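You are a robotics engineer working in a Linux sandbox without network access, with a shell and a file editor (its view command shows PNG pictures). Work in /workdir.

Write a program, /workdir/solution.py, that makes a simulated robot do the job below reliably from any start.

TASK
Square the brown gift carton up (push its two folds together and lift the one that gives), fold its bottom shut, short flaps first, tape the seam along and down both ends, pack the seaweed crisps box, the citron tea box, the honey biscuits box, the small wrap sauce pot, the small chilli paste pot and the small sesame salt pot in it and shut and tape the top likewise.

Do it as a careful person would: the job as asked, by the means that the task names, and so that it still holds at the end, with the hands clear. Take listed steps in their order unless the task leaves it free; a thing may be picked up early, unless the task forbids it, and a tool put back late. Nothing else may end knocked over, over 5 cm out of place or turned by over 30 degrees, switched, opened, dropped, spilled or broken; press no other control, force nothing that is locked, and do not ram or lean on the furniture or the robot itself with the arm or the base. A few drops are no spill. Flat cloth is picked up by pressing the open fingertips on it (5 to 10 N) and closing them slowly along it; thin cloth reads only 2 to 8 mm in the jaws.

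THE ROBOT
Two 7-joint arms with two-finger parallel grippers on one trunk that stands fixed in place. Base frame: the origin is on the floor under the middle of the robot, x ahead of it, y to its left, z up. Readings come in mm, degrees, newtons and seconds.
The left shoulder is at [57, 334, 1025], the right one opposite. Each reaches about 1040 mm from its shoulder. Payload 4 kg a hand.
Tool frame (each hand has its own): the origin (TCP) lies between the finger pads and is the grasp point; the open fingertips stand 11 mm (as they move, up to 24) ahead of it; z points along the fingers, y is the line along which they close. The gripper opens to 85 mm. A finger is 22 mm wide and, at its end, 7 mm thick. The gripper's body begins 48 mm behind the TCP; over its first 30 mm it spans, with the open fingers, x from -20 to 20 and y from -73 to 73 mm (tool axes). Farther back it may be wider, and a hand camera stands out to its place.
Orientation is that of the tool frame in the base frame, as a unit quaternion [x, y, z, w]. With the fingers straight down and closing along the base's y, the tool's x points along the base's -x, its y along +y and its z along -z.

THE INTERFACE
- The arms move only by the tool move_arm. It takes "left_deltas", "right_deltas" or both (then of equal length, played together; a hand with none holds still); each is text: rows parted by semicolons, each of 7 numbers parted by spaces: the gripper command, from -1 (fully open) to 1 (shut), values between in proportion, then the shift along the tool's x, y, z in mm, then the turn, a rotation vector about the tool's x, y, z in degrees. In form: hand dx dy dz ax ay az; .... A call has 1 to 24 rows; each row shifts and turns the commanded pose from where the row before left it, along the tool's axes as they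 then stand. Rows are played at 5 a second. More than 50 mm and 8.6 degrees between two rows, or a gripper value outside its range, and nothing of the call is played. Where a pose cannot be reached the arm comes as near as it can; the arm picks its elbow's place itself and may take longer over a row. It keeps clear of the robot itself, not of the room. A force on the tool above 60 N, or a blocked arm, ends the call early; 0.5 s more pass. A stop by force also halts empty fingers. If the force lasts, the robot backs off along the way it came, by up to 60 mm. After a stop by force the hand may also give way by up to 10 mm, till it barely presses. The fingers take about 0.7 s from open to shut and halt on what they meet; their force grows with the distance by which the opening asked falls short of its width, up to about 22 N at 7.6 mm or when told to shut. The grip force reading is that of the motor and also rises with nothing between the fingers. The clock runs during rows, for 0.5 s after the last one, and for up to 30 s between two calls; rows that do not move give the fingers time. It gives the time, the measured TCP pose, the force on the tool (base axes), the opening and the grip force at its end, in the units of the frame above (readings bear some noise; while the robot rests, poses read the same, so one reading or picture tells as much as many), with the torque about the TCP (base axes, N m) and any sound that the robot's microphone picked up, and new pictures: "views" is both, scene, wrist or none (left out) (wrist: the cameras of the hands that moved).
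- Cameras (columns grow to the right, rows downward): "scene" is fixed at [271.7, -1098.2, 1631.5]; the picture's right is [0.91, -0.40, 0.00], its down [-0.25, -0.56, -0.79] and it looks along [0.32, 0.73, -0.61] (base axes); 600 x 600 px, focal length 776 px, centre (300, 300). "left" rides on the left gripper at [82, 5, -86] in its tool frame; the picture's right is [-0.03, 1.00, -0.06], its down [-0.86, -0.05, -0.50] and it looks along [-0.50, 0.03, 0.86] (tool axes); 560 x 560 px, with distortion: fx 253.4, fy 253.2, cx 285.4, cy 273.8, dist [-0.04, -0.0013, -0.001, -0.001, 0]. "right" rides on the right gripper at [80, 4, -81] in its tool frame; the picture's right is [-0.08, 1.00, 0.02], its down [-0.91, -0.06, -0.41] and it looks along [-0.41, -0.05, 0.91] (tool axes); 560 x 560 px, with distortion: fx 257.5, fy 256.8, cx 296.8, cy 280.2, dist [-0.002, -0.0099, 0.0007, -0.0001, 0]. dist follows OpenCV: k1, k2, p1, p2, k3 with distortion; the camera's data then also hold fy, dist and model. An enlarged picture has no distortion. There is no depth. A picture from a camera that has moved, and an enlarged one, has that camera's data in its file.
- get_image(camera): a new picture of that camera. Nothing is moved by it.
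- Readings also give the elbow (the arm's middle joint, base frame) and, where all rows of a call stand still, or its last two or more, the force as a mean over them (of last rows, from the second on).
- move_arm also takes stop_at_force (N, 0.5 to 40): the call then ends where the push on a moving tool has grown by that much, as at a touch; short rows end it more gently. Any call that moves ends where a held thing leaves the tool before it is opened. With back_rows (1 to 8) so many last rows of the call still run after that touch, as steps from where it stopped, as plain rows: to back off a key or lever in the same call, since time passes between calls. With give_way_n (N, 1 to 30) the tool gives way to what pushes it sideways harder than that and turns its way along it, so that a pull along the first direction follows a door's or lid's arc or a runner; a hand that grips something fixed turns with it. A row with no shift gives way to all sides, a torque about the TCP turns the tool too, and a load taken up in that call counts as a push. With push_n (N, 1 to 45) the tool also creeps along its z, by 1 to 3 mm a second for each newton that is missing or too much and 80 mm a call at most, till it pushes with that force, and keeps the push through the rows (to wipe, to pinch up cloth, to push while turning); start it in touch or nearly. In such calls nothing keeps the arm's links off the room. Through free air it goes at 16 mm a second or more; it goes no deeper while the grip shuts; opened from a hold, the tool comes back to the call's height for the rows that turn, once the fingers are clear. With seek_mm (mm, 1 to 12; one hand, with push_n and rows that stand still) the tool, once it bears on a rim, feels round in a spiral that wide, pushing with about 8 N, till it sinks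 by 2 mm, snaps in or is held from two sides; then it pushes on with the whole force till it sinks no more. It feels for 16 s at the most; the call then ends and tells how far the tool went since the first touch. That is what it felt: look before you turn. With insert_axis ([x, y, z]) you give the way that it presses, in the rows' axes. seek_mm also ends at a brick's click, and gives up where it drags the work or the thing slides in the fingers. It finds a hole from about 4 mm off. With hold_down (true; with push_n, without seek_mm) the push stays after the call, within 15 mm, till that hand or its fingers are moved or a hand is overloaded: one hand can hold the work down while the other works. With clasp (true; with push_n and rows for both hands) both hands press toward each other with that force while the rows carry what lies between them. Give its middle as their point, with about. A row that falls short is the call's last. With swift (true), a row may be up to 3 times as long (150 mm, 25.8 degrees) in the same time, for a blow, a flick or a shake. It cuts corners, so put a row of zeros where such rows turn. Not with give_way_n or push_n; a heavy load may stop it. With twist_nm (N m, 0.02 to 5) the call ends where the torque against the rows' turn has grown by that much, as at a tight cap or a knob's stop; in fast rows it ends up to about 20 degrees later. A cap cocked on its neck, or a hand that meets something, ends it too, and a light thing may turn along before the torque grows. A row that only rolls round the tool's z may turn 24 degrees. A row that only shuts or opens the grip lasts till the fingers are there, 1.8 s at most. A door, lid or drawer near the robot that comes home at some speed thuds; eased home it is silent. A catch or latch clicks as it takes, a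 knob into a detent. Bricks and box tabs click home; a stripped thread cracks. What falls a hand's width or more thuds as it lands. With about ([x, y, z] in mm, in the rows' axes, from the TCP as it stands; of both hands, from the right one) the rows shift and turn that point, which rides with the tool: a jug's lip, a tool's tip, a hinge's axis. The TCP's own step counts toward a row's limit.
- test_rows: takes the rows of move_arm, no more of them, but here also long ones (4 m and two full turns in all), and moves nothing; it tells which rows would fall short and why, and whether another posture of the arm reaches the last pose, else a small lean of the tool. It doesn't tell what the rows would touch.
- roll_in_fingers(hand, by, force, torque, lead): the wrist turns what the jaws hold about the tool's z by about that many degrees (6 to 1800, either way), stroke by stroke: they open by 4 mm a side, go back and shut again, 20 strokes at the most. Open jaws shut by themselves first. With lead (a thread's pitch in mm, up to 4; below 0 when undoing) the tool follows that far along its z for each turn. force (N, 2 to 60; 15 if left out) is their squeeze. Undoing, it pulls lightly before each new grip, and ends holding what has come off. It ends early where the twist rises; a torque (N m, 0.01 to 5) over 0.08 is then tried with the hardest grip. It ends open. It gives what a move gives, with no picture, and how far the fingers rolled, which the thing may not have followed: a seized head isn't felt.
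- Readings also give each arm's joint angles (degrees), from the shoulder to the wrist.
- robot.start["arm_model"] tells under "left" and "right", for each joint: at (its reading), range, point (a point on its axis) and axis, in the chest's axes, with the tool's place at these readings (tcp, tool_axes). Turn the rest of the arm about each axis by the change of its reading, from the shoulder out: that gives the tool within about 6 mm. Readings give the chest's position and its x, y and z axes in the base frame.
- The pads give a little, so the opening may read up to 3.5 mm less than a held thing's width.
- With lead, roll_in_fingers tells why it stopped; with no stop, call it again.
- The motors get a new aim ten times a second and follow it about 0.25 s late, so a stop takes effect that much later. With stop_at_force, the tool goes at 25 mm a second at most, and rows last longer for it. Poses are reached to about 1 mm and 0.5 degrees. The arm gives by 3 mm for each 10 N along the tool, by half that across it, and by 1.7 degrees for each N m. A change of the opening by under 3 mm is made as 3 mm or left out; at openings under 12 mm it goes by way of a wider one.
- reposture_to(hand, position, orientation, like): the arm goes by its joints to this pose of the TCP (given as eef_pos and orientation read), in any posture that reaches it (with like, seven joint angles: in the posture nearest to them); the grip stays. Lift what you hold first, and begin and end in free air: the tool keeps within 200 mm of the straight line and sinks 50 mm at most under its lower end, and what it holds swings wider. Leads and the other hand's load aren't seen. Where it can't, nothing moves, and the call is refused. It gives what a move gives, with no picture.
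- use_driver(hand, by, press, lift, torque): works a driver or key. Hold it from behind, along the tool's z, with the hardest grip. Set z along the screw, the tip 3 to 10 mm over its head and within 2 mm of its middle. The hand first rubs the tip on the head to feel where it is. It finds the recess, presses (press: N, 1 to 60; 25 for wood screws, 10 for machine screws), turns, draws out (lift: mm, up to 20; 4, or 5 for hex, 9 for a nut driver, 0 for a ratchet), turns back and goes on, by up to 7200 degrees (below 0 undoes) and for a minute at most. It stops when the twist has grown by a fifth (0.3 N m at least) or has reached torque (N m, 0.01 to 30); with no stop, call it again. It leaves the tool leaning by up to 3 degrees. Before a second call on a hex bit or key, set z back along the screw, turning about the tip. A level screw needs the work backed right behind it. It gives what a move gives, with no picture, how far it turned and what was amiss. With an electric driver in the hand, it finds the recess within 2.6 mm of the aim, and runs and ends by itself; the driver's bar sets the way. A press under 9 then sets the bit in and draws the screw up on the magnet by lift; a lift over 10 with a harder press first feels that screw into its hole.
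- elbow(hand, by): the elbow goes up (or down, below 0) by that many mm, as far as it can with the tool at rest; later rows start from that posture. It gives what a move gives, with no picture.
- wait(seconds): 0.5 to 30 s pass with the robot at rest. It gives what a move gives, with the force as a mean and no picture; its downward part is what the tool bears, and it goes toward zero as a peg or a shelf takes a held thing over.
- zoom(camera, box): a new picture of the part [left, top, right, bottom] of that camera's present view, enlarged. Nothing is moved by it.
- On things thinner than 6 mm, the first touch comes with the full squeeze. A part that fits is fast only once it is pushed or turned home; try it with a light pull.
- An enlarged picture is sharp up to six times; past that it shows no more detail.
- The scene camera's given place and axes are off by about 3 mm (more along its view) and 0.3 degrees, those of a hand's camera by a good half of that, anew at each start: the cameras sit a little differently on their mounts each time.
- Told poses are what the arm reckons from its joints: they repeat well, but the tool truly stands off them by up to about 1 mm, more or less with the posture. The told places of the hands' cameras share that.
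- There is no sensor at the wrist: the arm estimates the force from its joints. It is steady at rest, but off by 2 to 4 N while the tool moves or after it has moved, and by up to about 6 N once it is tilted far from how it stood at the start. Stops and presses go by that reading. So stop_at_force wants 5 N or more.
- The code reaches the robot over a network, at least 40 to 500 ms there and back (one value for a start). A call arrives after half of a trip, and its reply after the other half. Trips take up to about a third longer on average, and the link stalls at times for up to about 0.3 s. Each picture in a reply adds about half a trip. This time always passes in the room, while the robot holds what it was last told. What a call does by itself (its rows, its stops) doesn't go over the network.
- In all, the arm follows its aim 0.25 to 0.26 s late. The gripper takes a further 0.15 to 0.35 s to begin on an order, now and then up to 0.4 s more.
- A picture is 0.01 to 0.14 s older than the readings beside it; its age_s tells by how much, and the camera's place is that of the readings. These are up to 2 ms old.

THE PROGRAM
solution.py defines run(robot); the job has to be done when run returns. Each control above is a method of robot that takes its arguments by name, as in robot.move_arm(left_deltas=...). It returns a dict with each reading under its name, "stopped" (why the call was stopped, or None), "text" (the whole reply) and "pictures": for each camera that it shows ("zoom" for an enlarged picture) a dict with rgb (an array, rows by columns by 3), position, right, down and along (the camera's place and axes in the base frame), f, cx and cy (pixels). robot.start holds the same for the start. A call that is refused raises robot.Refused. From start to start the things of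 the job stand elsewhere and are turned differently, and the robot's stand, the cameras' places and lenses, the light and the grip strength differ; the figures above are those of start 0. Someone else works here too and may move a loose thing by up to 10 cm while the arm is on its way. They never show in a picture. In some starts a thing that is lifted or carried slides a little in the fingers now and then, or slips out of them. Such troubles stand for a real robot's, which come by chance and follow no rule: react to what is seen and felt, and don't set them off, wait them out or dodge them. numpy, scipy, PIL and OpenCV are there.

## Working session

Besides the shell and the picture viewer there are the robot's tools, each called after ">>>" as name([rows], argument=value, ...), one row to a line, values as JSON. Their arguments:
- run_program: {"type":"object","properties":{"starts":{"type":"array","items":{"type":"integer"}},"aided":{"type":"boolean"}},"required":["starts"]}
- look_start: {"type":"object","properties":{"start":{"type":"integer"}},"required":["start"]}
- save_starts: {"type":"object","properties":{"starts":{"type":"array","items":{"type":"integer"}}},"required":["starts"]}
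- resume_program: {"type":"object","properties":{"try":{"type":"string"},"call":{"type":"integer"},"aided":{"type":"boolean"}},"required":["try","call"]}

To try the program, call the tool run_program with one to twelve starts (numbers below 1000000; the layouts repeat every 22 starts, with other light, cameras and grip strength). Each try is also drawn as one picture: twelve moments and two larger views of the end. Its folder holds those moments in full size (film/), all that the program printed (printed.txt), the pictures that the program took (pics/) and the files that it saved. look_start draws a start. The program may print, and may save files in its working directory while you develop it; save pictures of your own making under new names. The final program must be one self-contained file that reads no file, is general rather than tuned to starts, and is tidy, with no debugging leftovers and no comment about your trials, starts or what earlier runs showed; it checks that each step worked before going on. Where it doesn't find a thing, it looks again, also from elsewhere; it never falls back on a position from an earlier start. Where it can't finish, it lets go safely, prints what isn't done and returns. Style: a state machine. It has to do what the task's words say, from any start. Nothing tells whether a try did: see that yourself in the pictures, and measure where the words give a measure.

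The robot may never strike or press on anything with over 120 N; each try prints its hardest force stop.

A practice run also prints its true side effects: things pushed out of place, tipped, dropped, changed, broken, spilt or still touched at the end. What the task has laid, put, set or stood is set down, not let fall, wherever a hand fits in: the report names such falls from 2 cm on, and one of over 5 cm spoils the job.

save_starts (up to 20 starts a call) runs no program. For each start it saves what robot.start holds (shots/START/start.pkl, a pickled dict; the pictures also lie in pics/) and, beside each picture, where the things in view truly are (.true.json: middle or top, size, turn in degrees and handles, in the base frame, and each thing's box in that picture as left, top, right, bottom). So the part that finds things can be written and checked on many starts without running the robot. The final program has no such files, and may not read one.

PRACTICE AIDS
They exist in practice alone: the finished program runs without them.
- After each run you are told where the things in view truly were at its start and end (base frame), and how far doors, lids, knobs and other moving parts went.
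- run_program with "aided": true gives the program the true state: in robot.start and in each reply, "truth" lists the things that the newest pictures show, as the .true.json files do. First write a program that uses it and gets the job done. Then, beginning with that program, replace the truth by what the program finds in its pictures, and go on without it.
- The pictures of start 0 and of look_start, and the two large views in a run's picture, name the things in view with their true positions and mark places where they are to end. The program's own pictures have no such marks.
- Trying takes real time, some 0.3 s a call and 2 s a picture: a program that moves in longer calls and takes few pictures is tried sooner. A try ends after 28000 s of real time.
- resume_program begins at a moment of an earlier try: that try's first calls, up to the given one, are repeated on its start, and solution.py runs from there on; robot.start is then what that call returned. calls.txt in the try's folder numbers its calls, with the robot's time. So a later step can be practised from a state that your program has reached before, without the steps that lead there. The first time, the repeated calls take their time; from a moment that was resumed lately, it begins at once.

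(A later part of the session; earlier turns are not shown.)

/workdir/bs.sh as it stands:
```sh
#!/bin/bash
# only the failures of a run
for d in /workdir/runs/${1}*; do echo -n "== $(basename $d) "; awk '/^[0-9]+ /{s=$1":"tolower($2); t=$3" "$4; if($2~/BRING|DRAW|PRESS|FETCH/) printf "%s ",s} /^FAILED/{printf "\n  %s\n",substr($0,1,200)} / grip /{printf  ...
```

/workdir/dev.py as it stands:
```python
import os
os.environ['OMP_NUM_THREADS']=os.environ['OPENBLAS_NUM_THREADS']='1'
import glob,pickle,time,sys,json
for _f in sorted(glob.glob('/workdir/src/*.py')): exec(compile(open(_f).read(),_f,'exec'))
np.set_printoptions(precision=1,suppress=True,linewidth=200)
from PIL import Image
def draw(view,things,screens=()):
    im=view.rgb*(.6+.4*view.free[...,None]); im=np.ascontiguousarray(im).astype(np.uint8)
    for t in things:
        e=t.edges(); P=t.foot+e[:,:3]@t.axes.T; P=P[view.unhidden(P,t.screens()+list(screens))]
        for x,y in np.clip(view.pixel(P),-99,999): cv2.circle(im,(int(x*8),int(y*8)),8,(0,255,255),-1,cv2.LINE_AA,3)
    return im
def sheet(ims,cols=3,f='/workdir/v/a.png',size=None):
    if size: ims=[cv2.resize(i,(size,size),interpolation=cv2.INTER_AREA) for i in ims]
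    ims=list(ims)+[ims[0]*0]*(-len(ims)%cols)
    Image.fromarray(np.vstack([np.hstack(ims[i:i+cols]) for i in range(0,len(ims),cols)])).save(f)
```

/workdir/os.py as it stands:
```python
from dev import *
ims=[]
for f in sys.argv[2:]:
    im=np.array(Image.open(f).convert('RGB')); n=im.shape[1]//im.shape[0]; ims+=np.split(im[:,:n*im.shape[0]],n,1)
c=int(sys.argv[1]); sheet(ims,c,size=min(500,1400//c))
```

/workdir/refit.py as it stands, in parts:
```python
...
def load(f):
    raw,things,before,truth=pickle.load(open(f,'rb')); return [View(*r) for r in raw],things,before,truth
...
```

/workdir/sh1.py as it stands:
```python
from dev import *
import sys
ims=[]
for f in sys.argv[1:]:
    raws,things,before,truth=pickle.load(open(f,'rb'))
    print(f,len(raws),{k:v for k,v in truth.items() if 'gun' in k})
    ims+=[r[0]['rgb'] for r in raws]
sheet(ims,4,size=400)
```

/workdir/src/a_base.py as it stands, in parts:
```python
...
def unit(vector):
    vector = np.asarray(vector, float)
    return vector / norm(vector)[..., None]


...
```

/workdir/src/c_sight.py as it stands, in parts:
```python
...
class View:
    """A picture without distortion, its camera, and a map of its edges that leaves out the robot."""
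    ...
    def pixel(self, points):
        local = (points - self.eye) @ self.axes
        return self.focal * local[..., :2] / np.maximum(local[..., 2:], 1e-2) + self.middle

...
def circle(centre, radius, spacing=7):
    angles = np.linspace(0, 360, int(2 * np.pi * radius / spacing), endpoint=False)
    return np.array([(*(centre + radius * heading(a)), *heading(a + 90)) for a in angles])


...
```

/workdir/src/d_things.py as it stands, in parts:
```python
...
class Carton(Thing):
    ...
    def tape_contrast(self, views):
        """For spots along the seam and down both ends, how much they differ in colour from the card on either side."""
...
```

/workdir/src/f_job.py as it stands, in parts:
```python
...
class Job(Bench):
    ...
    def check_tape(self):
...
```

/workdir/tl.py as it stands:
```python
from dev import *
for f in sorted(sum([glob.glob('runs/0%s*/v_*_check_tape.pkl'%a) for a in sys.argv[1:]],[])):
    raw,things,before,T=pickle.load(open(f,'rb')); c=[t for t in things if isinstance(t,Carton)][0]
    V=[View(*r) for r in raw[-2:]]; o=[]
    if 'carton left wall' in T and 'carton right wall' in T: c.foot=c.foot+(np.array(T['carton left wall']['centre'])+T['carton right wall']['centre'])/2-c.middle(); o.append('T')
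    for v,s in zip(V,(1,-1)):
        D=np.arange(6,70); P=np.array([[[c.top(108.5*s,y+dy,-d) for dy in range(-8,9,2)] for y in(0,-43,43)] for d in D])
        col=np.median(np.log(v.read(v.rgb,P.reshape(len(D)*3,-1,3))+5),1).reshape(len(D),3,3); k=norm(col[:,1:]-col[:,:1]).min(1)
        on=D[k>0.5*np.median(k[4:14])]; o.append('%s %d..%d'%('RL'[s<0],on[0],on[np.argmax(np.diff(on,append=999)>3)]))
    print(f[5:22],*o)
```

>>> run_program(starts=[66,67,68,76,77,82,83,73], aided=true)

```text
start 66: the program ran to its end; ended at 1396 s after 562 calls; force stops 0; side effects: none; picture: runs/069_start66/film.png
truly, at the start (base frame, mm): brown gift carton middle [706.0, -230.0, 738.0], turned -92.0 degrees; seaweed crisps box middle [714.0, 94.0, 758.0], turned -153.0 degrees; brown gift carton inside top [667.0, -229.0, 820.0], turned -92.0 degrees; citron tea box middle [692.0, 20.0, 758.0], turned 162.0 degrees; honey biscuits box middle [742.0, 186.0, 758.0], turned 159.0 degrees; small wrap sauce pot middle [634.0, 134.0, 758.0], turned 110.0 degrees; small chilli paste pot middle [665.0, 199.0, 758.0], turned 37.0 degrees; small sesame salt pot middle [613.0, 52.0, 758.0], turned 158.0 degrees; brown gift carton left bottom flap middle [625.0, -202.0, 745.0], turned to 0.0 degrees (shut 90.0, open 0.0); brown gift carton front bottom flap middle [620.0, -227.0, 738.0], turned to 0.0 degrees (shut 90.0, open 0.0); brown gift carton back bottom flap middle [614.0, -387.0, 748.0], turned to 0.0 degrees (shut 90.0, open 0.0); brown gift carton left wall middle [707.0, -205.0, 745.0], turned to 2.0 degrees (shut 90.0, open 0.0); brown gift carton right bottom flap middle [617.0, -412.0, 741.0], turned to -0.0 degrees (shut 90.0, open 0.0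); brown gift carton back wall middle [701.0, -390.0, 748.0], turned to 178.0 degrees (shut 90.0, open 0.0); goods tray middle [682.0, 112.0, 742.0], turned 169.0 degrees; brown gift carton left top flap middle [789.0, -208.0, 745.0], turned to 0.0 degrees (shut 90.0, open 0.0)
truly, at the end (base frame, mm): brown gift carton middle [742.0, -238.0, 784.0], turned -92.0 degrees; seaweed crisps box middle [661.0, -186.0, 797.0], turned 178.0 degrees; brown gift carton inside top [660.0, -236.0, 744.0], turned -92.0 degrees; citron tea box middle [660.0, -240.0, 795.0], turned -1.0 degrees; honey biscuits box middle [659.0, -289.0, 797.0], turned -1.0 degrees; small wrap sauce pot middle [663.0, -181.0, 761.0], turned -158.0 degrees; small chilli paste pot middle [660.0, -297.0, 761.0], turned -77.0 degrees; small sesame salt pot middle [663.0, -238.0, 760.0], turned 74.0 degrees; brown gift carton right top flap middle [657.0, -305.0, 825.0], turned to 90.0 degrees (shut 90.0, open 0.0); brown gift carton right wall middle [657.0, -346.0, 784.0], turned to 88.0 degrees (shut 90.0, open 0.0); brown gift carton back top flap middle [619.0, -240.0, 829.0], turned to 90.3 degrees (shut 90.0, open 0.0); brown gift carton back wall middle [578.0, -239.0, 784.0], turned to 92.0 degrees (shut 90.0, open 0.0)
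truly, parts that move: brown gift carton left bottom flap turns from 90 (shut) to 0 (open) degrees: 0 at the start, 0 to 91.5 on the way, 89.7 at the end; brown gift carton front bottom flap turns from 90 (shut) to 0 (open) degrees: 0 at the start, -0.2 to 90.3 on the way, 90 at the end; brown gift carton back bottom flap turns from 90 (shut) to 0 (open) degrees: 0 at the start, 0 to 90.3 on the way, 90 at the end; brown gift carton left wall turns from 90 (shut) to 0 (open) degrees: 2 at the start, 2 to 90.5 on the way, 88 at the end; brown gift carton right bottom flap turns from 90 (shut) to 0 (open) degrees: -0 at the start, -0 to 91.1 on the way, 89.7 at the end; brown gift carton back wall turns from 90 (shut) to 0 (open) degrees: 178 at the start, 45 to 178 on the way, 92 at the end; brown gift carton left top flap turns from 90 (shut) to 0 (open) degrees: 0 at the start, 0 to 92.2 on the way, 90 at the end; brown gift carton back top flap turns from 90 (shut) to 0 (open) degrees: 0 at the start, 0 to 90.3 on the way, 90.3 at the end

start 67: the program ran to its end; ended at 2082 s after 768 calls; force stops 0; side effects: none; picture: runs/069_start67/film.png
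truly, at the start (base frame, mm): brown gift carton middle [568.0, -277.0, 736.0], turned -86.0 degrees; seaweed crisps box middle [611.0, -18.0, 756.0], turned 73.0 degrees; brown gift carton inside top [529.0, -280.0, 818.0], turned -86.0 degrees; citron tea box middle [685.0, -15.0, 756.0], turned -86.0 degrees; honey biscuits box middle [761.0, -20.0, 756.0], turned 72.0 degrees; small wrap sauce pot middle [761.0, -110.0, 756.0], turned 91.0 degrees; small chilli paste pot middle [693.0, -95.0, 756.0], turned -102.0 degrees; small sesame salt pot middle [612.0, -99.0, 756.0], turned 130.0 degrees; brown gift carton back bottom flap middle [492.0, -443.0, 745.0], turned to 0.0 degrees (shut 90.0, open 0.0); brown gift carton back wall middle [579.0, -437.0, 745.0], turned to 178.0 degrees (shut 90.0, open 0.0); brown gift carton front bottom flap middle [482.0, -283.0, 736.0], turned to 0.0 degrees (shut 90.0, open 0.0); brown gift carton left bottom flap middle [484.0, -258.0, 743.0], turned to 0.0 degrees (shut 90.0, open 0.0); brown gift carton right bottom flap middle [498.0, -467.0, 739.0], turned to -0.0 degrees (shut 90.0, open 0.0); brown gift carton left wall middle [566.0, -252.0, 743.0], turned to 2.0 degrees (shut 90.0, open 0.0); brown gift carton right wall middle [580.0, -462.0, 739.0], turned to 2.0 degrees (shut 90.0, open 0.0); brown gift carton back top flap middle [665.0, -431.0, 745.0], turned to 0.0 degrees (shut 90.0, open 0.0)
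truly, at the end (base frame, mm): brown gift carton middle [671.0, -348.0, 782.0], turned -92.0 degrees; seaweed crisps box middle [588.0, -296.0, 795.0], turned -2.0 degrees; brown gift carton inside top [589.0, -344.0, 742.0], turned -92.0 degrees; citron tea box middle [586.0, -399.0, 795.0], turned 178.0 degrees; honey biscuits box middle [587.0, -348.0, 792.0], turned -3.0 degrees; small wrap sauce pot middle [591.0, -347.0, 756.0], turned -13.0 degrees; small chilli paste pot middle [586.0, -406.0, 759.0], turned 95.0 degrees; small sesame salt pot middle [590.0, -291.0, 759.0], turned 154.0 degrees; brown gift carton right top flap middle [585.0, -413.0, 823.0], turned to 90.0 degrees (shut 90.0, open 0.0); brown gift carton back top flap middle [548.0, -348.0, 827.0], turned to 90.3 degrees (shut 90.0, open 0.0); brown gift carton right wall middle [585.0, -454.0, 782.0], turned to 87.9 degrees (shut 90.0, open 0.0); brown gift carton back wall middle [507.0, -347.0, 782.0], turned to 92.1 degrees (shut 90.0, open 0.0); brown gift carton front top flap middle [630.0, -346.0, 827.0], turned to 90.3 degrees (shut 90.0, open 0.0); red tape gun middle [597.0, -633.0, 763.0], turned -38.0 degrees; brown gift carton left top flap middle [593.0, -281.0, 823.0], turned to 90.0 degrees (shut 90.0, open 0.0); brown gift carton back bottom flap middle [548.0, -348.0, 736.0], turned to 90.0 degrees (shut 90.0, open 0.0)
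truly, parts that move: brown gift carton back bottom flap turns from 90 (shut) to 0 (open) degrees: 0 at the start, -4.3 to 90.3 on the way, 90 at the end; brown gift carton back wall turns from 90 (shut) to 0 (open) degrees: 178 at the start, 48 to 178 on the way, 92.1 at the end; brown gift carton front bottom flap turns from 90 (shut) to 0 (open) degrees: 0 at the start, -0.4 to 90.3 on the way, 90 at the end; brown gift carton left bottom flap turns from 90 (shut) to 0 (open) degrees: 0 at the start, 0 to 92.1 on the way, 89.7 at the end; brown gift carton right bottom flap turns from 90 (shut) to 0 (open) degrees: -0 at the start, -0 to 91.9 on the way, 89.7 at the end; brown gift carton left wall turns from 90 (shut) to 0 (open) degrees: 2 at the start, 2 to 94.8 on the way, 87.9 at the end; brown gift carton right wall turns from 90 (shut) to 0 (open) degrees: 2 at the start, 2 to 132 on the way, 87.9 at the end; brown gift carton back top flap turns from 90 (shut) to 0 (open) degrees: 0 at the start, -2.2 to 90.3 on the way, 90.3 at the end

start 68: the program ran to its end; ended at 1120 s after 476 calls; force stops 0; side effects: none; picture: runs/069_start68/film.png
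truly, at the start (base frame, mm): brown gift carton middle [669.0, -205.0, 748.0], turned -92.0 degrees; seaweed crisps box middle [694.0, 50.0, 768.0], turned 136.0 degrees; brown gift carton inside top [629.0, -204.0, 830.0], turned -92.0 degrees; citron tea box middle [765.0, 76.0, 768.0], turned -46.0 degrees; honey biscuits box middle [617.0, 16.0, 768.0], turned 133.0 degrees; small wrap sauce pot middle [651.0, 115.0, 768.0], turned 30.0 degrees; small chilli paste pot middle [725.0, 161.0, 768.0], turned 15.0 degrees; small sesame salt pot middle [579.0, 106.0, 768.0], turned 179.0 degrees; brown gift carton left bottom flap middle [588.0, -177.0, 755.0], turned to 0.0 degrees (shut 90.0, open 0.0); brown gift carton front bottom flap middle [583.0, -202.0, 748.0], turned to 0.0 degrees (shut 90.0, open 0.0); brown gift carton back bottom flap middle [576.0, -361.0, 757.0], turned to 0.0 degrees (shut 90.0, open 0.0); brown gift carton right bottom flap middle [579.0, -387.0, 751.0], turned to -0.0 degrees (shut 90.0, open 0.0); goods tray middle [680.0, 85.0, 752.0], turned 115.0 degrees; brown gift carton left wall middle [670.0, -180.0, 755.0], turned to 2.0 degrees (shut 90.0, open 0.0); brown gift carton back wall middle [662.0, -365.0, 757.0], turned to 178.0 degrees (shut 90.0, open 0.0); brown gift carton left top flap middle [752.0, -183.0, 755.0], turned to 0.0 degrees (shut 90.0, open 0.0)
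truly, at the end (base frame, mm): brown gift carton middle [728.0, -276.0, 794.0], turned -93.0 degrees; brown gift carton inside top [647.0, -272.0, 754.0], turned -93.0 degrees; citron tea box middle [645.0, -326.0, 807.0], turned 177.0 degrees; honey biscuits box middle [647.0, -277.0, 805.0], turned 178.0 degrees; small wrap sauce pot middle [650.0, -215.0, 771.0], turned 131.0 degrees; small chilli paste pot middle [645.0, -332.0, 771.0], turned -141.0 degrees; small sesame salt pot middle [648.0, -274.0, 769.0], turned 33.0 degrees; brown gift carton right top flap middle [642.0, -341.0, 835.0], turned to 90.0 degrees (shut 90.0, open 0.0); brown gift carton right wall middle [641.0, -382.0, 794.0], turned to 88.0 degrees (shut 90.0, open 0.0); brown gift carton back top flap middle [605.0, -276.0, 839.0], turned to 90.3 degrees (shut 90.0, open 0.0); brown gift carton back wall middle [565.0, -274.0, 794.0], turned to 92.0 degrees (shut 90.0, open 0.0); brown gift carton front top flap middle [688.0, -274.0, 839.0], turned to 90.3 degrees (shut 90.0, open 0.0); red tape gun middle [728.0, -567.0, 775.0], turned 6.0 degrees
truly, parts that move: brown gift carton left bottom flap turns from 90 (shut) to 0 (open) degrees: 0 at the start, 0 to 92.5 on the way, 89.7 at the end; brown gift carton front bottom flap turns from 90 (shut) to 0 (open) degrees: 0 at the start, -0.1 to 90.3 on the way, 90 at the end; brown gift carton back bottom flap turns from 90 (shut) to 0 (open) degrees: 0 at the start, 0 to 90.3 on the way, 90 at the end; brown gift carton right bottom flap turns from 90 (shut) to 0 (open) degrees: -0 at the start, -0 to 92.4 on the way, 89.7 at the end; brown gift carton left wall turns from 90 (shut) to 0 (open) degrees: 2 at the start, 2 to 91.5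 on the way, 88 at the end; brown gift carton back wall turns from 90 (shut) to 0 (open) degrees: 178 at the start, 45 to 178 on the way, 92 at the end; brown gift carton left top flap turns from 90 (shut) to 0 (open) degrees: 0 at the start, 0 to 92.1 on the way, 90 at the end; brown gift carton back top flap turns from 90 (shut) to 0 (open) degrees: 0 at the start, 0 to 90.3 on the way, 90.3 at the end

start 76: the program ran to its end; ended at 1226 s after 543 calls; force stops 0; side effects: none; picture: runs/069_start76/film.png
truly, at the start (base frame, mm): brown gift carton middle [675.0, -108.0, 734.0], turned -112.0 degrees; seaweed crisps box middle [807.0, 122.0, 754.0], turned 82.0 degrees; brown gift carton inside top [639.0, -94.0, 815.0], turned -112.0 degrees; citron tea box middle [652.0, 158.0, 754.0], turned 76.0 degrees; honey biscuits box middle [730.0, 124.0, 754.0], turned 165.0 degrees; small wrap sauce pot middle [632.0, 75.0, 754.0], turned -100.0 degrees; small chilli paste pot middle [791.0, 31.0, 754.0], turned 107.0 degrees; small sesame salt pot middle [704.0, 48.0, 754.0], turned -167.0 degrees; brown gift carton back bottom flap middle [536.0, -225.0, 743.0], turned to 0.0 degrees (shut 90.0, open 0.0); brown gift carton back wall middle [616.0, -257.0, 743.0], turned to 178.0 degrees (shut 90.0, open 0.0); brown gift carton front bottom flap middle [595.0, -76.0, 734.0], turned to 0.0 degrees (shut 90.0, open 0.0); brown gift carton left bottom flap middle [608.0, -54.0, 740.0], turned to 0.0 degrees (shut 90.0, open 0.0); brown gift carton left wall middle [685.0, -85.0, 740.0], turned to 2.0 degrees (shut 90.0, open 0.0); brown gift carton back top flap middle [696.0, -289.0, 743.0], turned to 0.0 degrees (shut 90.0,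 open 0.0); brown gift carton front top flap middle [755.0, -140.0, 734.0], turned to 0.0 degrees (shut 90.0, open 0.0); brown gift carton left top flap middle [761.0, -116.0, 740.0], turned to 0.0 degrees (shut 90.0, open 0.0)
truly, at the end (base frame, mm): brown gift carton middle [722.0, -199.0, 779.0], turned -92.0 degrees; seaweed crisps box middle [641.0, -198.0, 789.0], turned 178.0 degrees; brown gift carton inside top [641.0, -196.0, 740.0], turned -92.0 degrees; citron tea box middle [638.0, -252.0, 793.0], turned -3.0 degrees; honey biscuits box middle [643.0, -147.0, 793.0], turned 177.0 degrees; small wrap sauce pot middle [639.0, -256.0, 757.0], turned 127.0 degrees; small chilli paste pot middle [642.0, -199.0, 753.0], turned 85.0 degrees; small sesame salt pot middle [644.0, -144.0, 757.0], turned -119.0 degrees; red tape gun middle [658.0, -484.0, 761.0], turned 2.0 degrees; brown gift carton right top flap middle [637.0, -265.0, 821.0], turned to 90.0 degrees (shut 90.0, open 0.0); brown gift carton right wall middle [636.0, -305.0, 779.0], turned to 88.0 degrees (shut 90.0, open 0.0); brown gift carton back top flap middle [599.0, -200.0, 825.0], turned to 90.3 degrees (shut 90.0, open 0.0)
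truly, parts that move: brown gift carton back bottom flap turns from 90 (shut) to 0 (open) degrees: 0 at the start, 0 to 90.3 on the way, 90 at the end; brown gift carton back wall turns from 90 (shut) to 0 (open) degrees: 178 at the start, 45 to 178 on the way, 92 at the end; brown gift carton front bottom flap turns from 90 (shut) to 0 (open) degrees: 0 at the start, -0.4 to 90.3 on the way, 90 at the end; brown gift carton left bottom flap turns from 90 (shut) to 0 (open) degrees: 0 at the start, 0 to 92.9 on the way, 89.7 at the end; brown gift carton left wall turns from 90 (shut) to 0 (open) degrees: 2 at the start, 2 to 90.7 on the way, 88 at the end; brown gift carton back top flap turns from 90 (shut) to 0 (open) degrees: 0 at the start, 0 to 90.3 on the way, 90.3 at the end; brown gift carton front top flap turns from 90 (shut) to 0 (open) degrees: 0 at the start, -0.7 to 90.3 on the way, 90.3 at the end; brown gift carton left top flap turns from 90 (shut) to 0 (open) degrees: 0 at the start, 0 to 92.3 on the way, 90 at the end

start 77: the program ran to its end; ended at 3163 s after 1178 calls; force stops 0; side effects: none; picture: runs/069_start77/film.png
truly, at the start (base frame, mm): brown gift carton middle [685.0, -283.0, 745.0], turned -112.0 degrees; seaweed crisps box middle [799.0, 54.0, 765.0], turned 89.0 degrees; brown gift carton inside top [649.0, -269.0, 827.0], turned -112.0 degrees; citron tea box middle [715.0, 46.0, 765.0], turned -54.0 degrees; honey biscuits box middle [622.0, 28.0, 765.0], turned 100.0 degrees; small wrap sauce pot middle [713.0, -57.0, 765.0], turned -65.0 degrees; small chilli paste pot middle [641.0, -47.0, 765.0], turned 47.0 degrees; small sesame salt pot middle [797.0, -29.0, 765.0], turned -39.0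 degrees; brown gift carton left bottom flap middle [618.0, -230.0, 752.0], turned to 0.0 degrees (shut 90.0, open 0.0); brown gift carton front bottom flap middle [605.0, -251.0, 745.0], turned to 0.0 degrees (shut 90.0, open 0.0); brown gift carton back bottom flap middle [546.0, -400.0, 755.0], turned to 0.0 degrees (shut 90.0, open 0.0); brown gift carton left wall middle [695.0, -260.0, 752.0], turned to 2.0 degrees (shut 90.0, open 0.0); brown gift carton back wall middle [626.0, -432.0, 755.0], turned to 178.0 degrees (shut 90.0, open 0.0); brown gift carton left top flap middle [771.0, -291.0, 752.0], turned to 0.0 degrees (shut 90.0, open 0.0); brown gift carton front top flap middle [766.0, -315.0, 745.0], turned to 0.0 degrees (shut 90.0, open 0.0); brown gift carton back top flap middle [706.0, -464.0, 755.0], turned to 0.0 degrees (shut 90.0, open 0.0)
truly, at the end (base frame, mm): brown gift carton middle [744.0, -321.0, 791.0], turned -92.0 degrees; seaweed crisps box middle [664.0, -371.0, 805.0], turned -1.0 degrees; brown gift carton inside top [662.0, -319.0, 751.0], turned -92.0 degrees; citron tea box middle [667.0, -268.0, 805.0], turned -2.0 degrees; honey biscuits box middle [664.0, -322.0, 801.0], turned -2.0 degrees; small wrap sauce pot middle [666.0, -322.0, 765.0], turned -137.0 degrees; small chilli paste pot middle [665.0, -263.0, 769.0], turned -8.0 degrees; small sesame salt pot middle [663.0, -380.0, 769.0], turned -176.0 degrees; brown gift carton right top flap middle [659.0, -388.0, 833.0], turned to 90.0 degrees (shut 90.0, open 0.0); brown gift carton back top flap middle [621.0, -324.0, 836.0], turned to 90.2 degrees (shut 90.0, open 0.0); brown gift carton right wall middle [659.0, -429.0, 791.0], turned to 88.0 degrees (shut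 90.0, open 0.0); brown gift carton back wall middle [580.0, -322.0, 791.0], turned to 92.0 degrees (shut 90.0, open 0.0); red tape gun middle [646.0, -651.0, 772.0], turned -30.0 degrees; brown gift carton front top flap middle [703.0, -320.0, 836.0], turned to 90.3 degrees (shut 90.0, open 0.0); brown gift carton left top flap middle [665.0, -256.0, 833.0], turned to 90.0 degrees (shut 90.0, open 0.0); brown gift carton back bottom flap middle [621.0, -324.0, 745.0], turned to 90.0 degrees (shut 90.0, open 0.0)
truly, parts that move: brown gift carton left bottom flap turns from 90 (shut) to 0 (open) degrees: 0 at the start, 0 to 91.3 on the way, 89.7 at the end; brown gift carton front bottom flap turns from 90 (shut) to 0 (open) degrees: 0 at the start, -2 to 90.3 on the way, 90 at the end; brown gift carton back bottom flap turns from 90 (shut) to 0 (open) degrees: 0 at the start, 0 to 90.3 on the way, 90 at the end; brown gift carton left wall turns from 90 (shut) to 0 (open) degrees: 2 at the start, 2 to 90.7 on the way, 88 at the end; brown gift carton back wall turns from 90 (shut) to 0 (open) degrees: 178 at the start, 45 to 178 on the way, 92 at the end; brown gift carton left top flap turns from 90 (shut) to 0 (open) degrees: 0 at the start, 0 to 92 on the way, 90 at the end; brown gift carton front top flap turns from 90 (shut) to 0 (open) degrees: 0 at the start, -1 to 90.3 on the way, 90.3 at the end; brown gift carton back top flap turns from 90 (shut) to 0 (open) degrees: 0 at the start, -0.1 to 90.3 on the way, 90.2 at the end
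The tape does not cover the seam and both ends; taping again.
The tape does not cover the seam and both ends; taping again.
The tape does not cover the seam and both ends; taping again.
The tape does not cover the seam and both ends; taping again.
The tape does not cover the seam and both ends; taping again.
The tape does not cover the seam and both ends; taping again.
The tape does not cover the seam and both ends; taping again.
The tape does not cover the seam and both ends; taping again.

start 82: the program ran to its end; ended at 1256 s after 514 calls; force stops 0; side effects: none; picture: runs/069_start82/film.png
truly, at the start (base frame, mm): brown gift carton middle [653.0, -242.0, 745.0], turned -118.0 degrees; seaweed crisps box middle [761.0, -25.0, 765.0], turned -118.0 degrees; brown gift carton inside top [618.0, -223.0, 826.0], turned -118.0 degrees; citron tea box middle [669.0, -2.0, 765.0], turned -154.0 degrees; honey biscuits box middle [592.0, -8.0, 765.0], turned -85.0 degrees; small wrap sauce pot middle [671.0, 75.0, 765.0], turned -144.0 degrees; small chilli paste pot middle [595.0, 72.0, 765.0], turned -139.0 degrees; small sesame salt pot middle [759.0, 58.0, 765.0], turned 12.0 degrees; brown gift carton back bottom flap middle [501.0, -342.0, 754.0], turned to 0.0 degrees (shut 90.0, open 0.0); brown gift carton right bottom flap middle [493.0, -366.0, 747.0], turned to -0.0 degrees (shut 90.0, open 0.0); brown gift carton back wall middle [578.0, -383.0, 754.0], turned to 178.0 degrees (shut 90.0, open 0.0); brown gift carton front bottom flap middle [576.0, -201.0, 745.0], turned to 0.0 degrees (shut 90.0, open 0.0); brown gift carton left bottom flap middle [592.0, -181.0, 751.0], turned to 0.0 degrees (shut 90.0, open 0.0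); brown gift carton left wall middle [664.0, -219.0, 751.0], turned to 2.0 degrees (shut 90.0, open 0.0); brown gift carton back top flap middle [654.0, -423.0, 754.0], turned to 0.0 degrees (shut 90.0, open 0.0); goods tray middle [681.0, 27.0, 749.0], turned 84.0 degrees
truly, at the end (base frame, mm): brown gift carton middle [726.0, -269.0, 790.0], turned -92.0 degrees; seaweed crisps box middle [645.0, -272.0, 802.0], turned -1.0 degrees; brown gift carton inside top [644.0, -267.0, 751.0], turned -92.0 degrees; citron tea box middle [643.0, -323.0, 804.0], turned -2.0 degrees; honey biscuits box middle [645.0, -216.0, 804.0], turned 178.0 degrees; small wrap sauce pot middle [644.0, -327.0, 768.0], turned 65.0 degrees; small chilli paste pot middle [646.0, -212.0, 768.0], turned 152.0 degrees; small sesame salt pot middle [644.0, -266.0, 766.0], turned -116.0 degrees; brown gift carton right top flap middle [641.0, -335.0, 832.0], turned to 90.0 degrees (shut 90.0, open 0.0); brown gift carton right wall middle [641.0, -376.0, 790.0], turned to 88.0 degrees (shut 90.0, open 0.0); brown gift carton back top flap middle [603.0, -271.0, 836.0], turned to 90.3 degrees (shut 90.0, open 0.0); brown gift carton back wall middle [562.0, -270.0, 790.0], turned to 92.0 degrees (shut 90.0, open 0.0); red tape gun middle [675.0, -588.0, 772.0], turned 26.0 degrees; brown gift carton front top flap middle [685.0, -268.0, 836.0], turned to 90.3 degrees (shut 90.0, open 0.0); brown gift carton right bottom flap middle [641.0, -335.0, 748.0], turned to 89.7 degrees (shut 90.0, open 0.0)
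truly, parts that move: brown gift carton back bottom flap turns from 90 (shut) to 0 (open) degrees: 0 at the start, 0 to 90.3 on the way, 90 at the end; brown gift carton right bottom flap turns from 90 (shut) to 0 (open) degrees: -0 at the start, -0 to 90.9 on the way, 89.7 at the end; brown gift carton back wall turns from 90 (shut) to 0 (open) degrees: 178 at the start, 45 to 178 on the way, 92 at the end; brown gift carton front bottom flap turns from 90 (shut) to 0 (open) degrees: 0 at the start, -0.1 to 90.3 on the way, 90 at the end; brown gift carton left bottom flap turns from 90 (shut) to 0 (open) degrees: 0 at the start, 0 to 93.7 on the way, 89.7 at the end; brown gift carton left wall turns from 90 (shut) to 0 (open) degrees: 2 at the start, 2 to 91.1 on the way, 88 at the end; brown gift carton back top flap turns from 90 (shut) to 0 (open) degrees: 0 at the start, -0.2 to 90.3 on the way, 90.3 at the end; brown gift carton front top flap turns from 90 (shut) to 0 (open) degrees: 0 at the start, -0.1 to 90.3 on the way, 90.3 at the end

start 83: the program ran to its end; ended at 1322 s after 548 calls; force stops 0; side effects: none; picture: runs/069_start83/film.png
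truly, at the start (base frame, mm): brown gift carton middle [656.0, -323.0, 744.0], turned -98.0 degrees; seaweed crisps box middle [758.0, 35.0, 765.0], turned 90.0 degrees; brown gift carton inside top [617.0, -317.0, 826.0], turned -98.0 degrees; citron tea box middle [763.0, -40.0, 765.0], turned 7.0 degrees; honey biscuits box middle [771.0, -100.0, 765.0], turned 7.0 degrees; small wrap sauce pot middle [698.0, -133.0, 765.0], turned 27.0 degrees; small chilli paste pot middle [666.0, -54.0, 765.0], turned 65.0 degrees; small sesame salt pot middle [662.0, 26.0, 765.0], turned 43.0 degrees; brown gift carton back bottom flap middle [548.0, -469.0, 754.0], turned to 0.0 degrees (shut 90.0, open 0.0); brown gift carton front bottom flap middle [570.0, -310.0, 744.0], turned to 0.0 degrees (shut 90.0, open 0.0); brown gift carton left bottom flap middle [578.0, -286.0, 751.0], turned to 0.0 degrees (shut 90.0, open 0.0); brown gift carton back wall middle [633.0, -481.0, 754.0], turned to 178.0 degrees (shut 90.0, open 0.0); brown gift carton left wall middle [659.0, -298.0, 751.0], turned to 2.0 degrees (shut 90.0, open 0.0); brown gift carton back top flap middle [719.0, -493.0, 754.0], turned to 0.0 degrees (shut 90.0, open 0.0); brown gift carton left top flap middle [741.0, -309.0, 751.0], turned to 0.0 degrees (shut 90.0, open 0.0); brown gift carton front top flap middle [741.0, -335.0, 744.0], turned to 0.0 degrees (shut 90.0, open 0.0)
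truly, at the end (base frame, mm): brown gift carton middle [724.0, -388.0, 790.0], turned -92.0 degrees; seaweed crisps box middle [640.0, -440.0, 804.0], turned -2.0 degrees; small sesame salt pot middle [640.0, -447.0, 768.0], turned -87.0 degrees; brown gift carton back top flap middle [600.0, -388.0, 835.0], turned to 90.3 degrees (shut 90.0, open 0.0); brown gift carton right top flap middle [638.0, -453.0, 832.0], turned to 90.0 degrees (shut 90.0, open 0.0); brown gift carton back wall middle [560.0, -387.0, 790.0], turned to 92.0 degrees (shut 90.0, open 0.0); brown gift carton right wall middle [637.0, -494.0, 790.0], turned to 88.0 degrees (shut 90.0, open 0.0); brown gift carton front top flap middle [683.0, -386.0, 835.0], turned to 90.2 degrees (shut 90.0, open 0.0); brown gift carton left top flap middle [646.0, -321.0, 832.0], turned to 90.0 degrees (shut 90.0, open 0.0); red tape gun middle [632.0, -688.0, 772.0], turned -5.0 degrees; brown gift carton left wall middle [646.0, -280.0, 790.0], turned to 88.0 degrees (shut 90.0, open 0.0); brown gift carton left bottom flap middle [646.0, -321.0, 748.0], turned to 89.7 degrees (shut 90.0, open 0.0)
truly, parts that move: brown gift carton back bottom flap turns from 90 (shut) to 0 (open) degrees: 0 at the start, 0 to 90.3 on the way, 90 at the end; brown gift carton front bottom flap turns from 90 (shut) to 0 (open) degrees: 0 at the start, -0.2 to 90.2 on the way, 90 at the end; brown gift carton left bottom flap turns from 90 (shut) to 0 (open) degrees: 0 at the start, 0 to 91.5 on the way, 89.7 at the end; brown gift carton back wall turns from 90 (shut) to 0 (open) degrees: 178 at the start, 45 to 178 on the way, 92 at the end; brown gift carton left wall turns from 90 (shut) to 0 (open) degrees: 2 at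 the start, 2 to 91.3 on the way, 88 at the end; brown gift carton back top flap turns from 90 (shut) to 0 (open) degrees: 0 at the start, 0 to 90.3 on the way, 90.3 at the end; brown gift carton left top flap turns from 90 (shut) to 0 (open) degrees: 0 at the start, 0 to 91.8 on the way, 90 at the end; brown gift carton front top flap turns from 90 (shut) to 0 (open) degrees: 0 at the start, 0 to 90.3 on the way, 90.2 at the end

start 73: the program ran to its end; ended at 294 s after 115 calls; force stops 0; side effects: none; picture: runs/069_start73/film.png
truly, at the start (base frame, mm): brown gift carton middle [610.0, -385.0, 743.0], turned -76.0 degrees; seaweed crisps box middle [621.0, 26.0, 763.0], turned -165.0 degrees; brown gift carton inside top [571.0, -394.0, 824.0], turned -76.0 degrees; citron tea box middle [737.0, -97.0, 763.0], turned -163.0 degrees; honey biscuits box middle [678.0, -36.0, 763.0], turned 167.0 degrees; small wrap sauce pot middle [800.0, -20.0, 763.0], turned 4.0 degrees; small chilli paste pot middle [694.0, 86.0, 763.0], turned 31.0 degrees; small sesame salt pot middle [732.0, 24.0, 763.0], turned -8.0 degrees; brown gift carton left bottom flap middle [524.0, -380.0, 749.0], turned to 0.0 degrees (shut 90.0, open 0.0); brown gift carton left wall middle [604.0, -360.0, 749.0], turned to 2.0 degrees (shut 90.0, open 0.0); brown gift carton front bottom flap middle [526.0, -405.0, 743.0], turned to 0.0 degrees (shut 90.0, open 0.0); brown gift carton left top flap middle [684.0, -341.0, 749.0], turned to 0.0 degrees (shut 90.0, open 0.0); brown gift carton front top flap middle [694.0, -364.0, 743.0], turned to 0.0 degrees (shut 90.0, open 0.0); brown gift carton back bottom flap middle [563.0, -560.0, 752.0], turned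 to 0.0 degrees (shut 90.0, open 0.0); brown gift carton back wall middle [647.0, -540.0, 752.0], turned to 178.0 degrees (shut 90.0, open 0.0); brown gift carton back top flap middle [731.0, -520.0, 752.0], turned to 0.0 degrees (shut 90.0, open 0.0)
truly, at the end (base frame, mm): brown gift carton middle [555.0, -257.0, 743.0], turned -51.0 degrees; seaweed crisps box middle [621.0, 26.0, 763.0], turned -165.0 degrees; brown gift carton inside top [524.0, -282.0, 824.0], turned -51.0 degrees; citron tea box middle [737.0, -97.0, 763.0], turned -163.0 degrees; honey biscuits box middle [678.0, -36.0, 763.0], turned 167.0 degrees; small wrap sauce pot middle [800.0, -20.0, 763.0], turned 4.0 degrees; small chilli paste pot middle [694.0, 86.0, 763.0], turned 31.0 degrees; small sesame salt pot middle [732.0, 24.0, 763.0], turned -8.0 degrees; brown gift carton right wall middle [671.0, -401.0, 751.0], turned to 6.1 degrees (shut 90.0, open 0.0); brown gift carton back wall middle [654.0, -381.0, 764.0], turned to 173.9 degrees (shut 90.0, open 0.0); brown gift carton right bottom flap middle [606.0, -453.0, 751.0], turned to 0.2 degrees (shut 90.0, open 0.0); brown gift carton right top flap middle [735.0, -349.0, 751.0], turned to 0.1 degrees (shut 90.0, open 0.0); brown gift carton back bottom flap middle [587.0, -435.0, 764.0], turned to -0.6 degrees (shut 90.0, open 0.0); brown gift carton back top flap middle [722.0, -327.0, 764.0], turned to 0.2 degrees (shut 90.0, open 0.0); brown gift carton left top flap middle [603.0, -185.0, 755.0], turned to 0.1 degrees (shut 90.0, open 0.0); brown gift carton left wall middle [538.0, -237.0, 755.0], turned to 6.1 degrees (shut 90.0, open 0.0)
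truly, parts that move: brown gift carton left bottom flap turns from 90 (shut) to 0 (open) degrees: 0 at the start, 0 to 2.7 on the way, 0.2 at the end; brown gift carton left wall turns from 90 (shut) to 0 (open) degrees: 2 at the start, 2 to 73 on the way, 6.1 at the end; brown gift carton front bottom flap turns from 90 (shut) to 0 (open) degrees: 0 at the start, 0 to 0.4 on the way, 0.4 at the end; brown gift carton left top flap turns from 90 (shut) to 0 (open) degrees: 0 at the start, 0 to 0.1 on the way, 0.1 at the end; brown gift carton front top flap turns from 90 (shut) to 0 (open) degrees: 0 at the start, 0 to 0.3 on the way, 0.3 at the end; brown gift carton back bottom flap turns from 90 (shut) to 0 (open) degrees: 0 at the start, -0.6 to 0 on the way, -0.6 at the end; brown gift carton back wall turns from 90 (shut) to 0 (open) degrees: 178 at the start, 107 to 178 on the way, 173.9 at the end; brown gift carton back top flap turns from 90 (shut) to 0 (open) degrees: 0 at the start, 0 to 0.2 on the way, 0.2 at the end
```

```bash
cd /workdir && ./bs.sh 069; ./py tl.py 69
```

```text
== 069_start66 (0.1) 
  FAILED 286 Trouble('the pot is not where it was') pack:636 pick_up:653 g:51 confirm:130
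(-0.1) 541:end t=1396 real=1792
== 069_start67 11:draw_gun_aside (1.2) (16.3) 
  FAILED 460 Trouble('the tape gun has turned too far in the fingers') tape:441 sg:120 seen_grip:97
477:fetch_gun 501:press_flaps (14.9) 
  FAILED 519 Trouble('the tape gun has turned too far in the fingers') tape:441 sg:120 seen_grip:97
536:fetch_gun 560:press_flaps (15.0) 
  FAILED 577 Trouble('the tape gun has turned too far in the fingers') tape:441 sg:120 seen_grip:97
594:fetch_gun 618:press_flaps (15.4) 
  FAILED 635 Trouble('the tape gun has turned too far in the fingers') tape:441 sg:120 seen_grip:97
652:fetch_gun 676:press_flaps (5.7) 750:end t=2082 real=2499
== 069_start68 (0.6) (-0.1) 475:end t=1120 real=1484
== 069_start73 
  FAILED 87 Trouble('the left hand has no room or reach for its work') square_up:211 plan:67 plan:53

  FAILED 94 Trouble('the left hand has no room or reach for its work') square_up:211 plan:67 plan:53

  FAILED 101 Trouble('the left hand has no room or reach for its work') square_up:211 plan:67 plan:53

  FAILED 108 Trouble('the left hand has no room or reach for its work') square_up:211 plan:67 plan:53

  FAILED 115 Trouble('the left hand has no room or reach for its work') square_up:211 plan:67 plan:53
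115:!square_up t=294 real=380
== 069_start76 (-0.1) 
  FAILED 330 Trouble('the box is not where it was') pack:636 pick_up:653 g:51 confirm:130
(0.3) 540:end t=1226 real=1589
== 069_start77 (0.5) 188:press_flaps (0.2) 260:press_flaps 
  FAILED 277 Trouble('the right hand has lost what it held') tape:440 reach:63 approach:305 travel:349 heed:190
285:fetch_gun 315:fetch_gun 344:press_flaps (2.3) 418:press_flaps (0.1) 490:press_flaps (2.2) 564:press_flaps (0.1) 636:press_flaps (0.5) 709:press_flaps (0.8) 
  FAILED 918 Trouble('the box is not where it was') pack:636 pick_up:653 g:51 confirm:130

  FAILED 970 Trouble('the carton is not where it was') pack:639 g:51 confirm:130

  FAILED 1004 Trouble('the carton is not where it was') pack:639 g:51 confirm:130
(0.4) 1151:end t=3163 real=3798
== 069_start82 (0.3) (0.2) 508:end t=1256 real=1620
== 069_start83 (-0.1) (-0.0) 542:end t=1322 real=1678
069_start66/v_215 T R 6..58 L 6..57
069_start66/v_539 T R 6..69 L 6..69
069_start67/v_226 T R 6..57 L 6..60
069_start67/v_747 T R 6..69 L 6..69
069_start68/v_190 T R 6..58 L 6..66
069_start68/v_473 T R 6..69 L 6..69
069_start76/v_208 T R 6..62 L 6..59
069_start76/v_537 T R 6..69 L 6..69
069_start77/v_114 T R 6..69 L 6..69
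069_start77/v_188 T R 6..55 L 6..56
069_start77/v_260 T R 6..55 L 6..57
069_start77/v_344 T R 6..57 L 6..55
069_start77/v_418 T R 6..55 L 6..56
069_start77/v_490 T R 6..55 L 6..56
069_start77/v_564 T R 6..55 L 6..55
069_start77/v_636 T R 6..55 L 6..56
069_start77/v_709 T R 6..55 L 6..56
069_start77/v_785 T R 6..55 L 6..56
069_start82/v_214 T R 6..58 L 6..59
069_start82/v_506 T R 6..69 L 6..69
069_start83/v_195 T R 6..58 L 6..57
069_start83/v_539 T R 6..69 L 6..69
```

```bash
cd /workdir && cat > t1.py <<'E'
from dev import *
for f in sorted(glob.glob('runs/069_start77/v_*check_tape.pkl'))[1:]+sorted(glob.glob('runs/069_start66/v_*check_tape.pkl')):
    raws,things,b,t=pickle.load(open(f,'rb')); c=[t for t in things if isinstance(t,Carton)][0]
    print(f[9:22],(100*np.array(list(c.tape_contrast([View(*r) for r in raws])))).round().astype(int),c.angle['corner'])
E
./py t1.py; ./py sh1.py runs/069_start77/v_188_check_tape.pkl runs/069_start77/v_785_check_tape.pkl >/dev/null
```

```text
start77/v_188 [65 68 60 63 62 62 70 72 73 61 35 32 29 40 43  9] 89.5
start77/v_260 [65 66 59 63 63 62 69 72 72 60 37 32 31 38 41 11] 89.5
start77/v_344 [66 66 61 61 61 60 71 72 73 62 40 35 32 43 51 10] 89.5
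start77/v_418 [64 68 60 60 61 61 67 72 73 61 36 33 31 41 44 10] 89.5
start77/v_490 [66 68 60 62 63 62 72 73 72 61 35 31 32 41 45  9] 89.5
start77/v_564 [67 66 60 62 62 60 70 72 73 61 34 31 30 39 43 12] 89.5
start77/v_636 [66 68 60 62 63 62 68 74 71 58 35 32 31 41 42  9] 89.5
start77/v_709 [65 67 61 63 63 62 69 73 72 57 36 32 33 40 39 12] 89.5
start77/v_785 [66 67 62 62 62 63 70 72 72 66 33 32 31 39 41 36] 87.5
start66/v_215 [62 61 60 60 67 74 77 79 82 82 46 43 40 58 63 64] 88.25
start66/v_539 [62 56 62 64 66 75 77 80 81 83 48 47 43 35 31 35] 92.25
```

View /workdir/v/a.png

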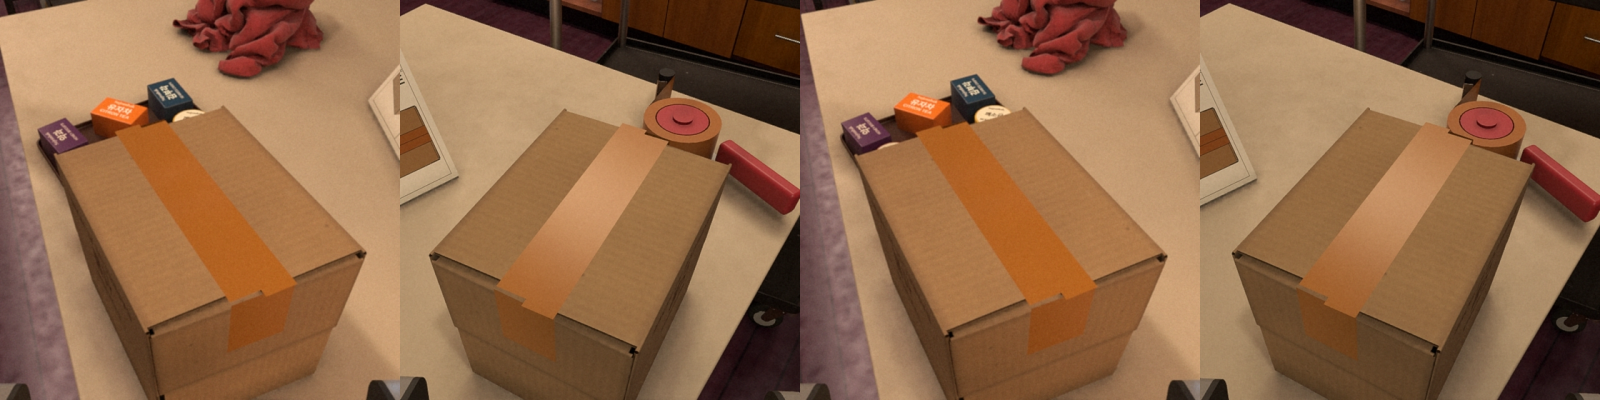

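```bash
cd /workdir && cat tl.py; cat > t1.py <<'E'
from dev import *
ims=[]
for f in ('runs/069_start77/v_188_check_tape.pkl','runs/069_start77/v_785_check_tape.pkl','runs/069_start66/v_215_check_tape.pkl'):
    raws,things,b,t=pickle.load(open(f,'rb')); c=[t for t in things if isinstance(t,Carton)][0]; v=View(*raws[0]); im=draw(v,[c])
    for d in (12,28,47):
        for y in (0,-43,43):
            for p in v.pixel(np.array([c.top(108.5,y+e,-d) for e in (-10,0,10)])): cv2.circle(im,tuple(p.astype(int).tolist()),2,(0,0,255),-1)
    ims.append(cv2.resize(im[320:,180:540],None,fx=1.3,fy=1.3)); print(c.foot,c.yaw,[(k,x['centre']) for k,x in t.items() if 'wall' in k],unit(v.eye-c.top(108,0,-47))@c.axes)
sheet(ims)
E
./py t1.py
```

```text
from dev import *
for f in sorted(sum([glob.glob('runs/0%s*/v_*_check_tape.pkl'%a) for a in sys.argv[1:]],[])):
    raw,things,before,T=pickle.load(open(f,'rb')); c=[t for t in things if isinstance(t,Carton)][0]
    V=[View(*r) for r in raw[-2:]]; o=[]
    if 'carton left wall' in T and 'carton right wall' in T: c.foot=c.foot+(np.array(T['carton left wall']['centre'])+T['carton right wall']['centre'])/2-c.middle(); o.append('T')
    for v,s in zip(V,(1,-1)):
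        D=np.arange(6,70); P=np.array([[[c.top(108.5*s,y+dy,-d) for dy in range(-8,9,2)] for y in(0,-43,43)] for d in D])
        col=np.median(np.log(v.read(v.rgb,P.reshape(len(D)*3,-1,3))+5),1).reshape(len(D),3,3); k=norm(col[:,1:]-col[:,:1]).min(1)
        on=D[k>0.5*np.median(k[4:14])]; o.append('%s %d..%d'%('RL'[s<0],on[0],on[np.argmax(np.diff(on,append=999)>3)]))
    print(f[5:22],*o)
[ 663.6 -320.   741.7] -89.87183146406399 [('carton left wall', [662.0, -209.0, 870.0]), ('carton right wall', [663.0, -422.0, 870.0])] [ 0.4 -0.4  0.8]
[ 662.1 -330.9  741.7] -88.89183928695417 [('carton left wall', [658.0, -222.0, 870.0]), ('carton right wall', [662.0, -435.0, 870.0])] [ 0.4 -0.4  0.8]
[ 662.3 -234.2  734.9] -90.5420738855551 [('carton left wall', [662.0, -125.0, 863.0]), ('carton right wall', [659.0, -339.0, 863.0]), ('carton back wall', [742.0, -236.0, 863.0])] [ 0.4 -0.4  0.8]
```

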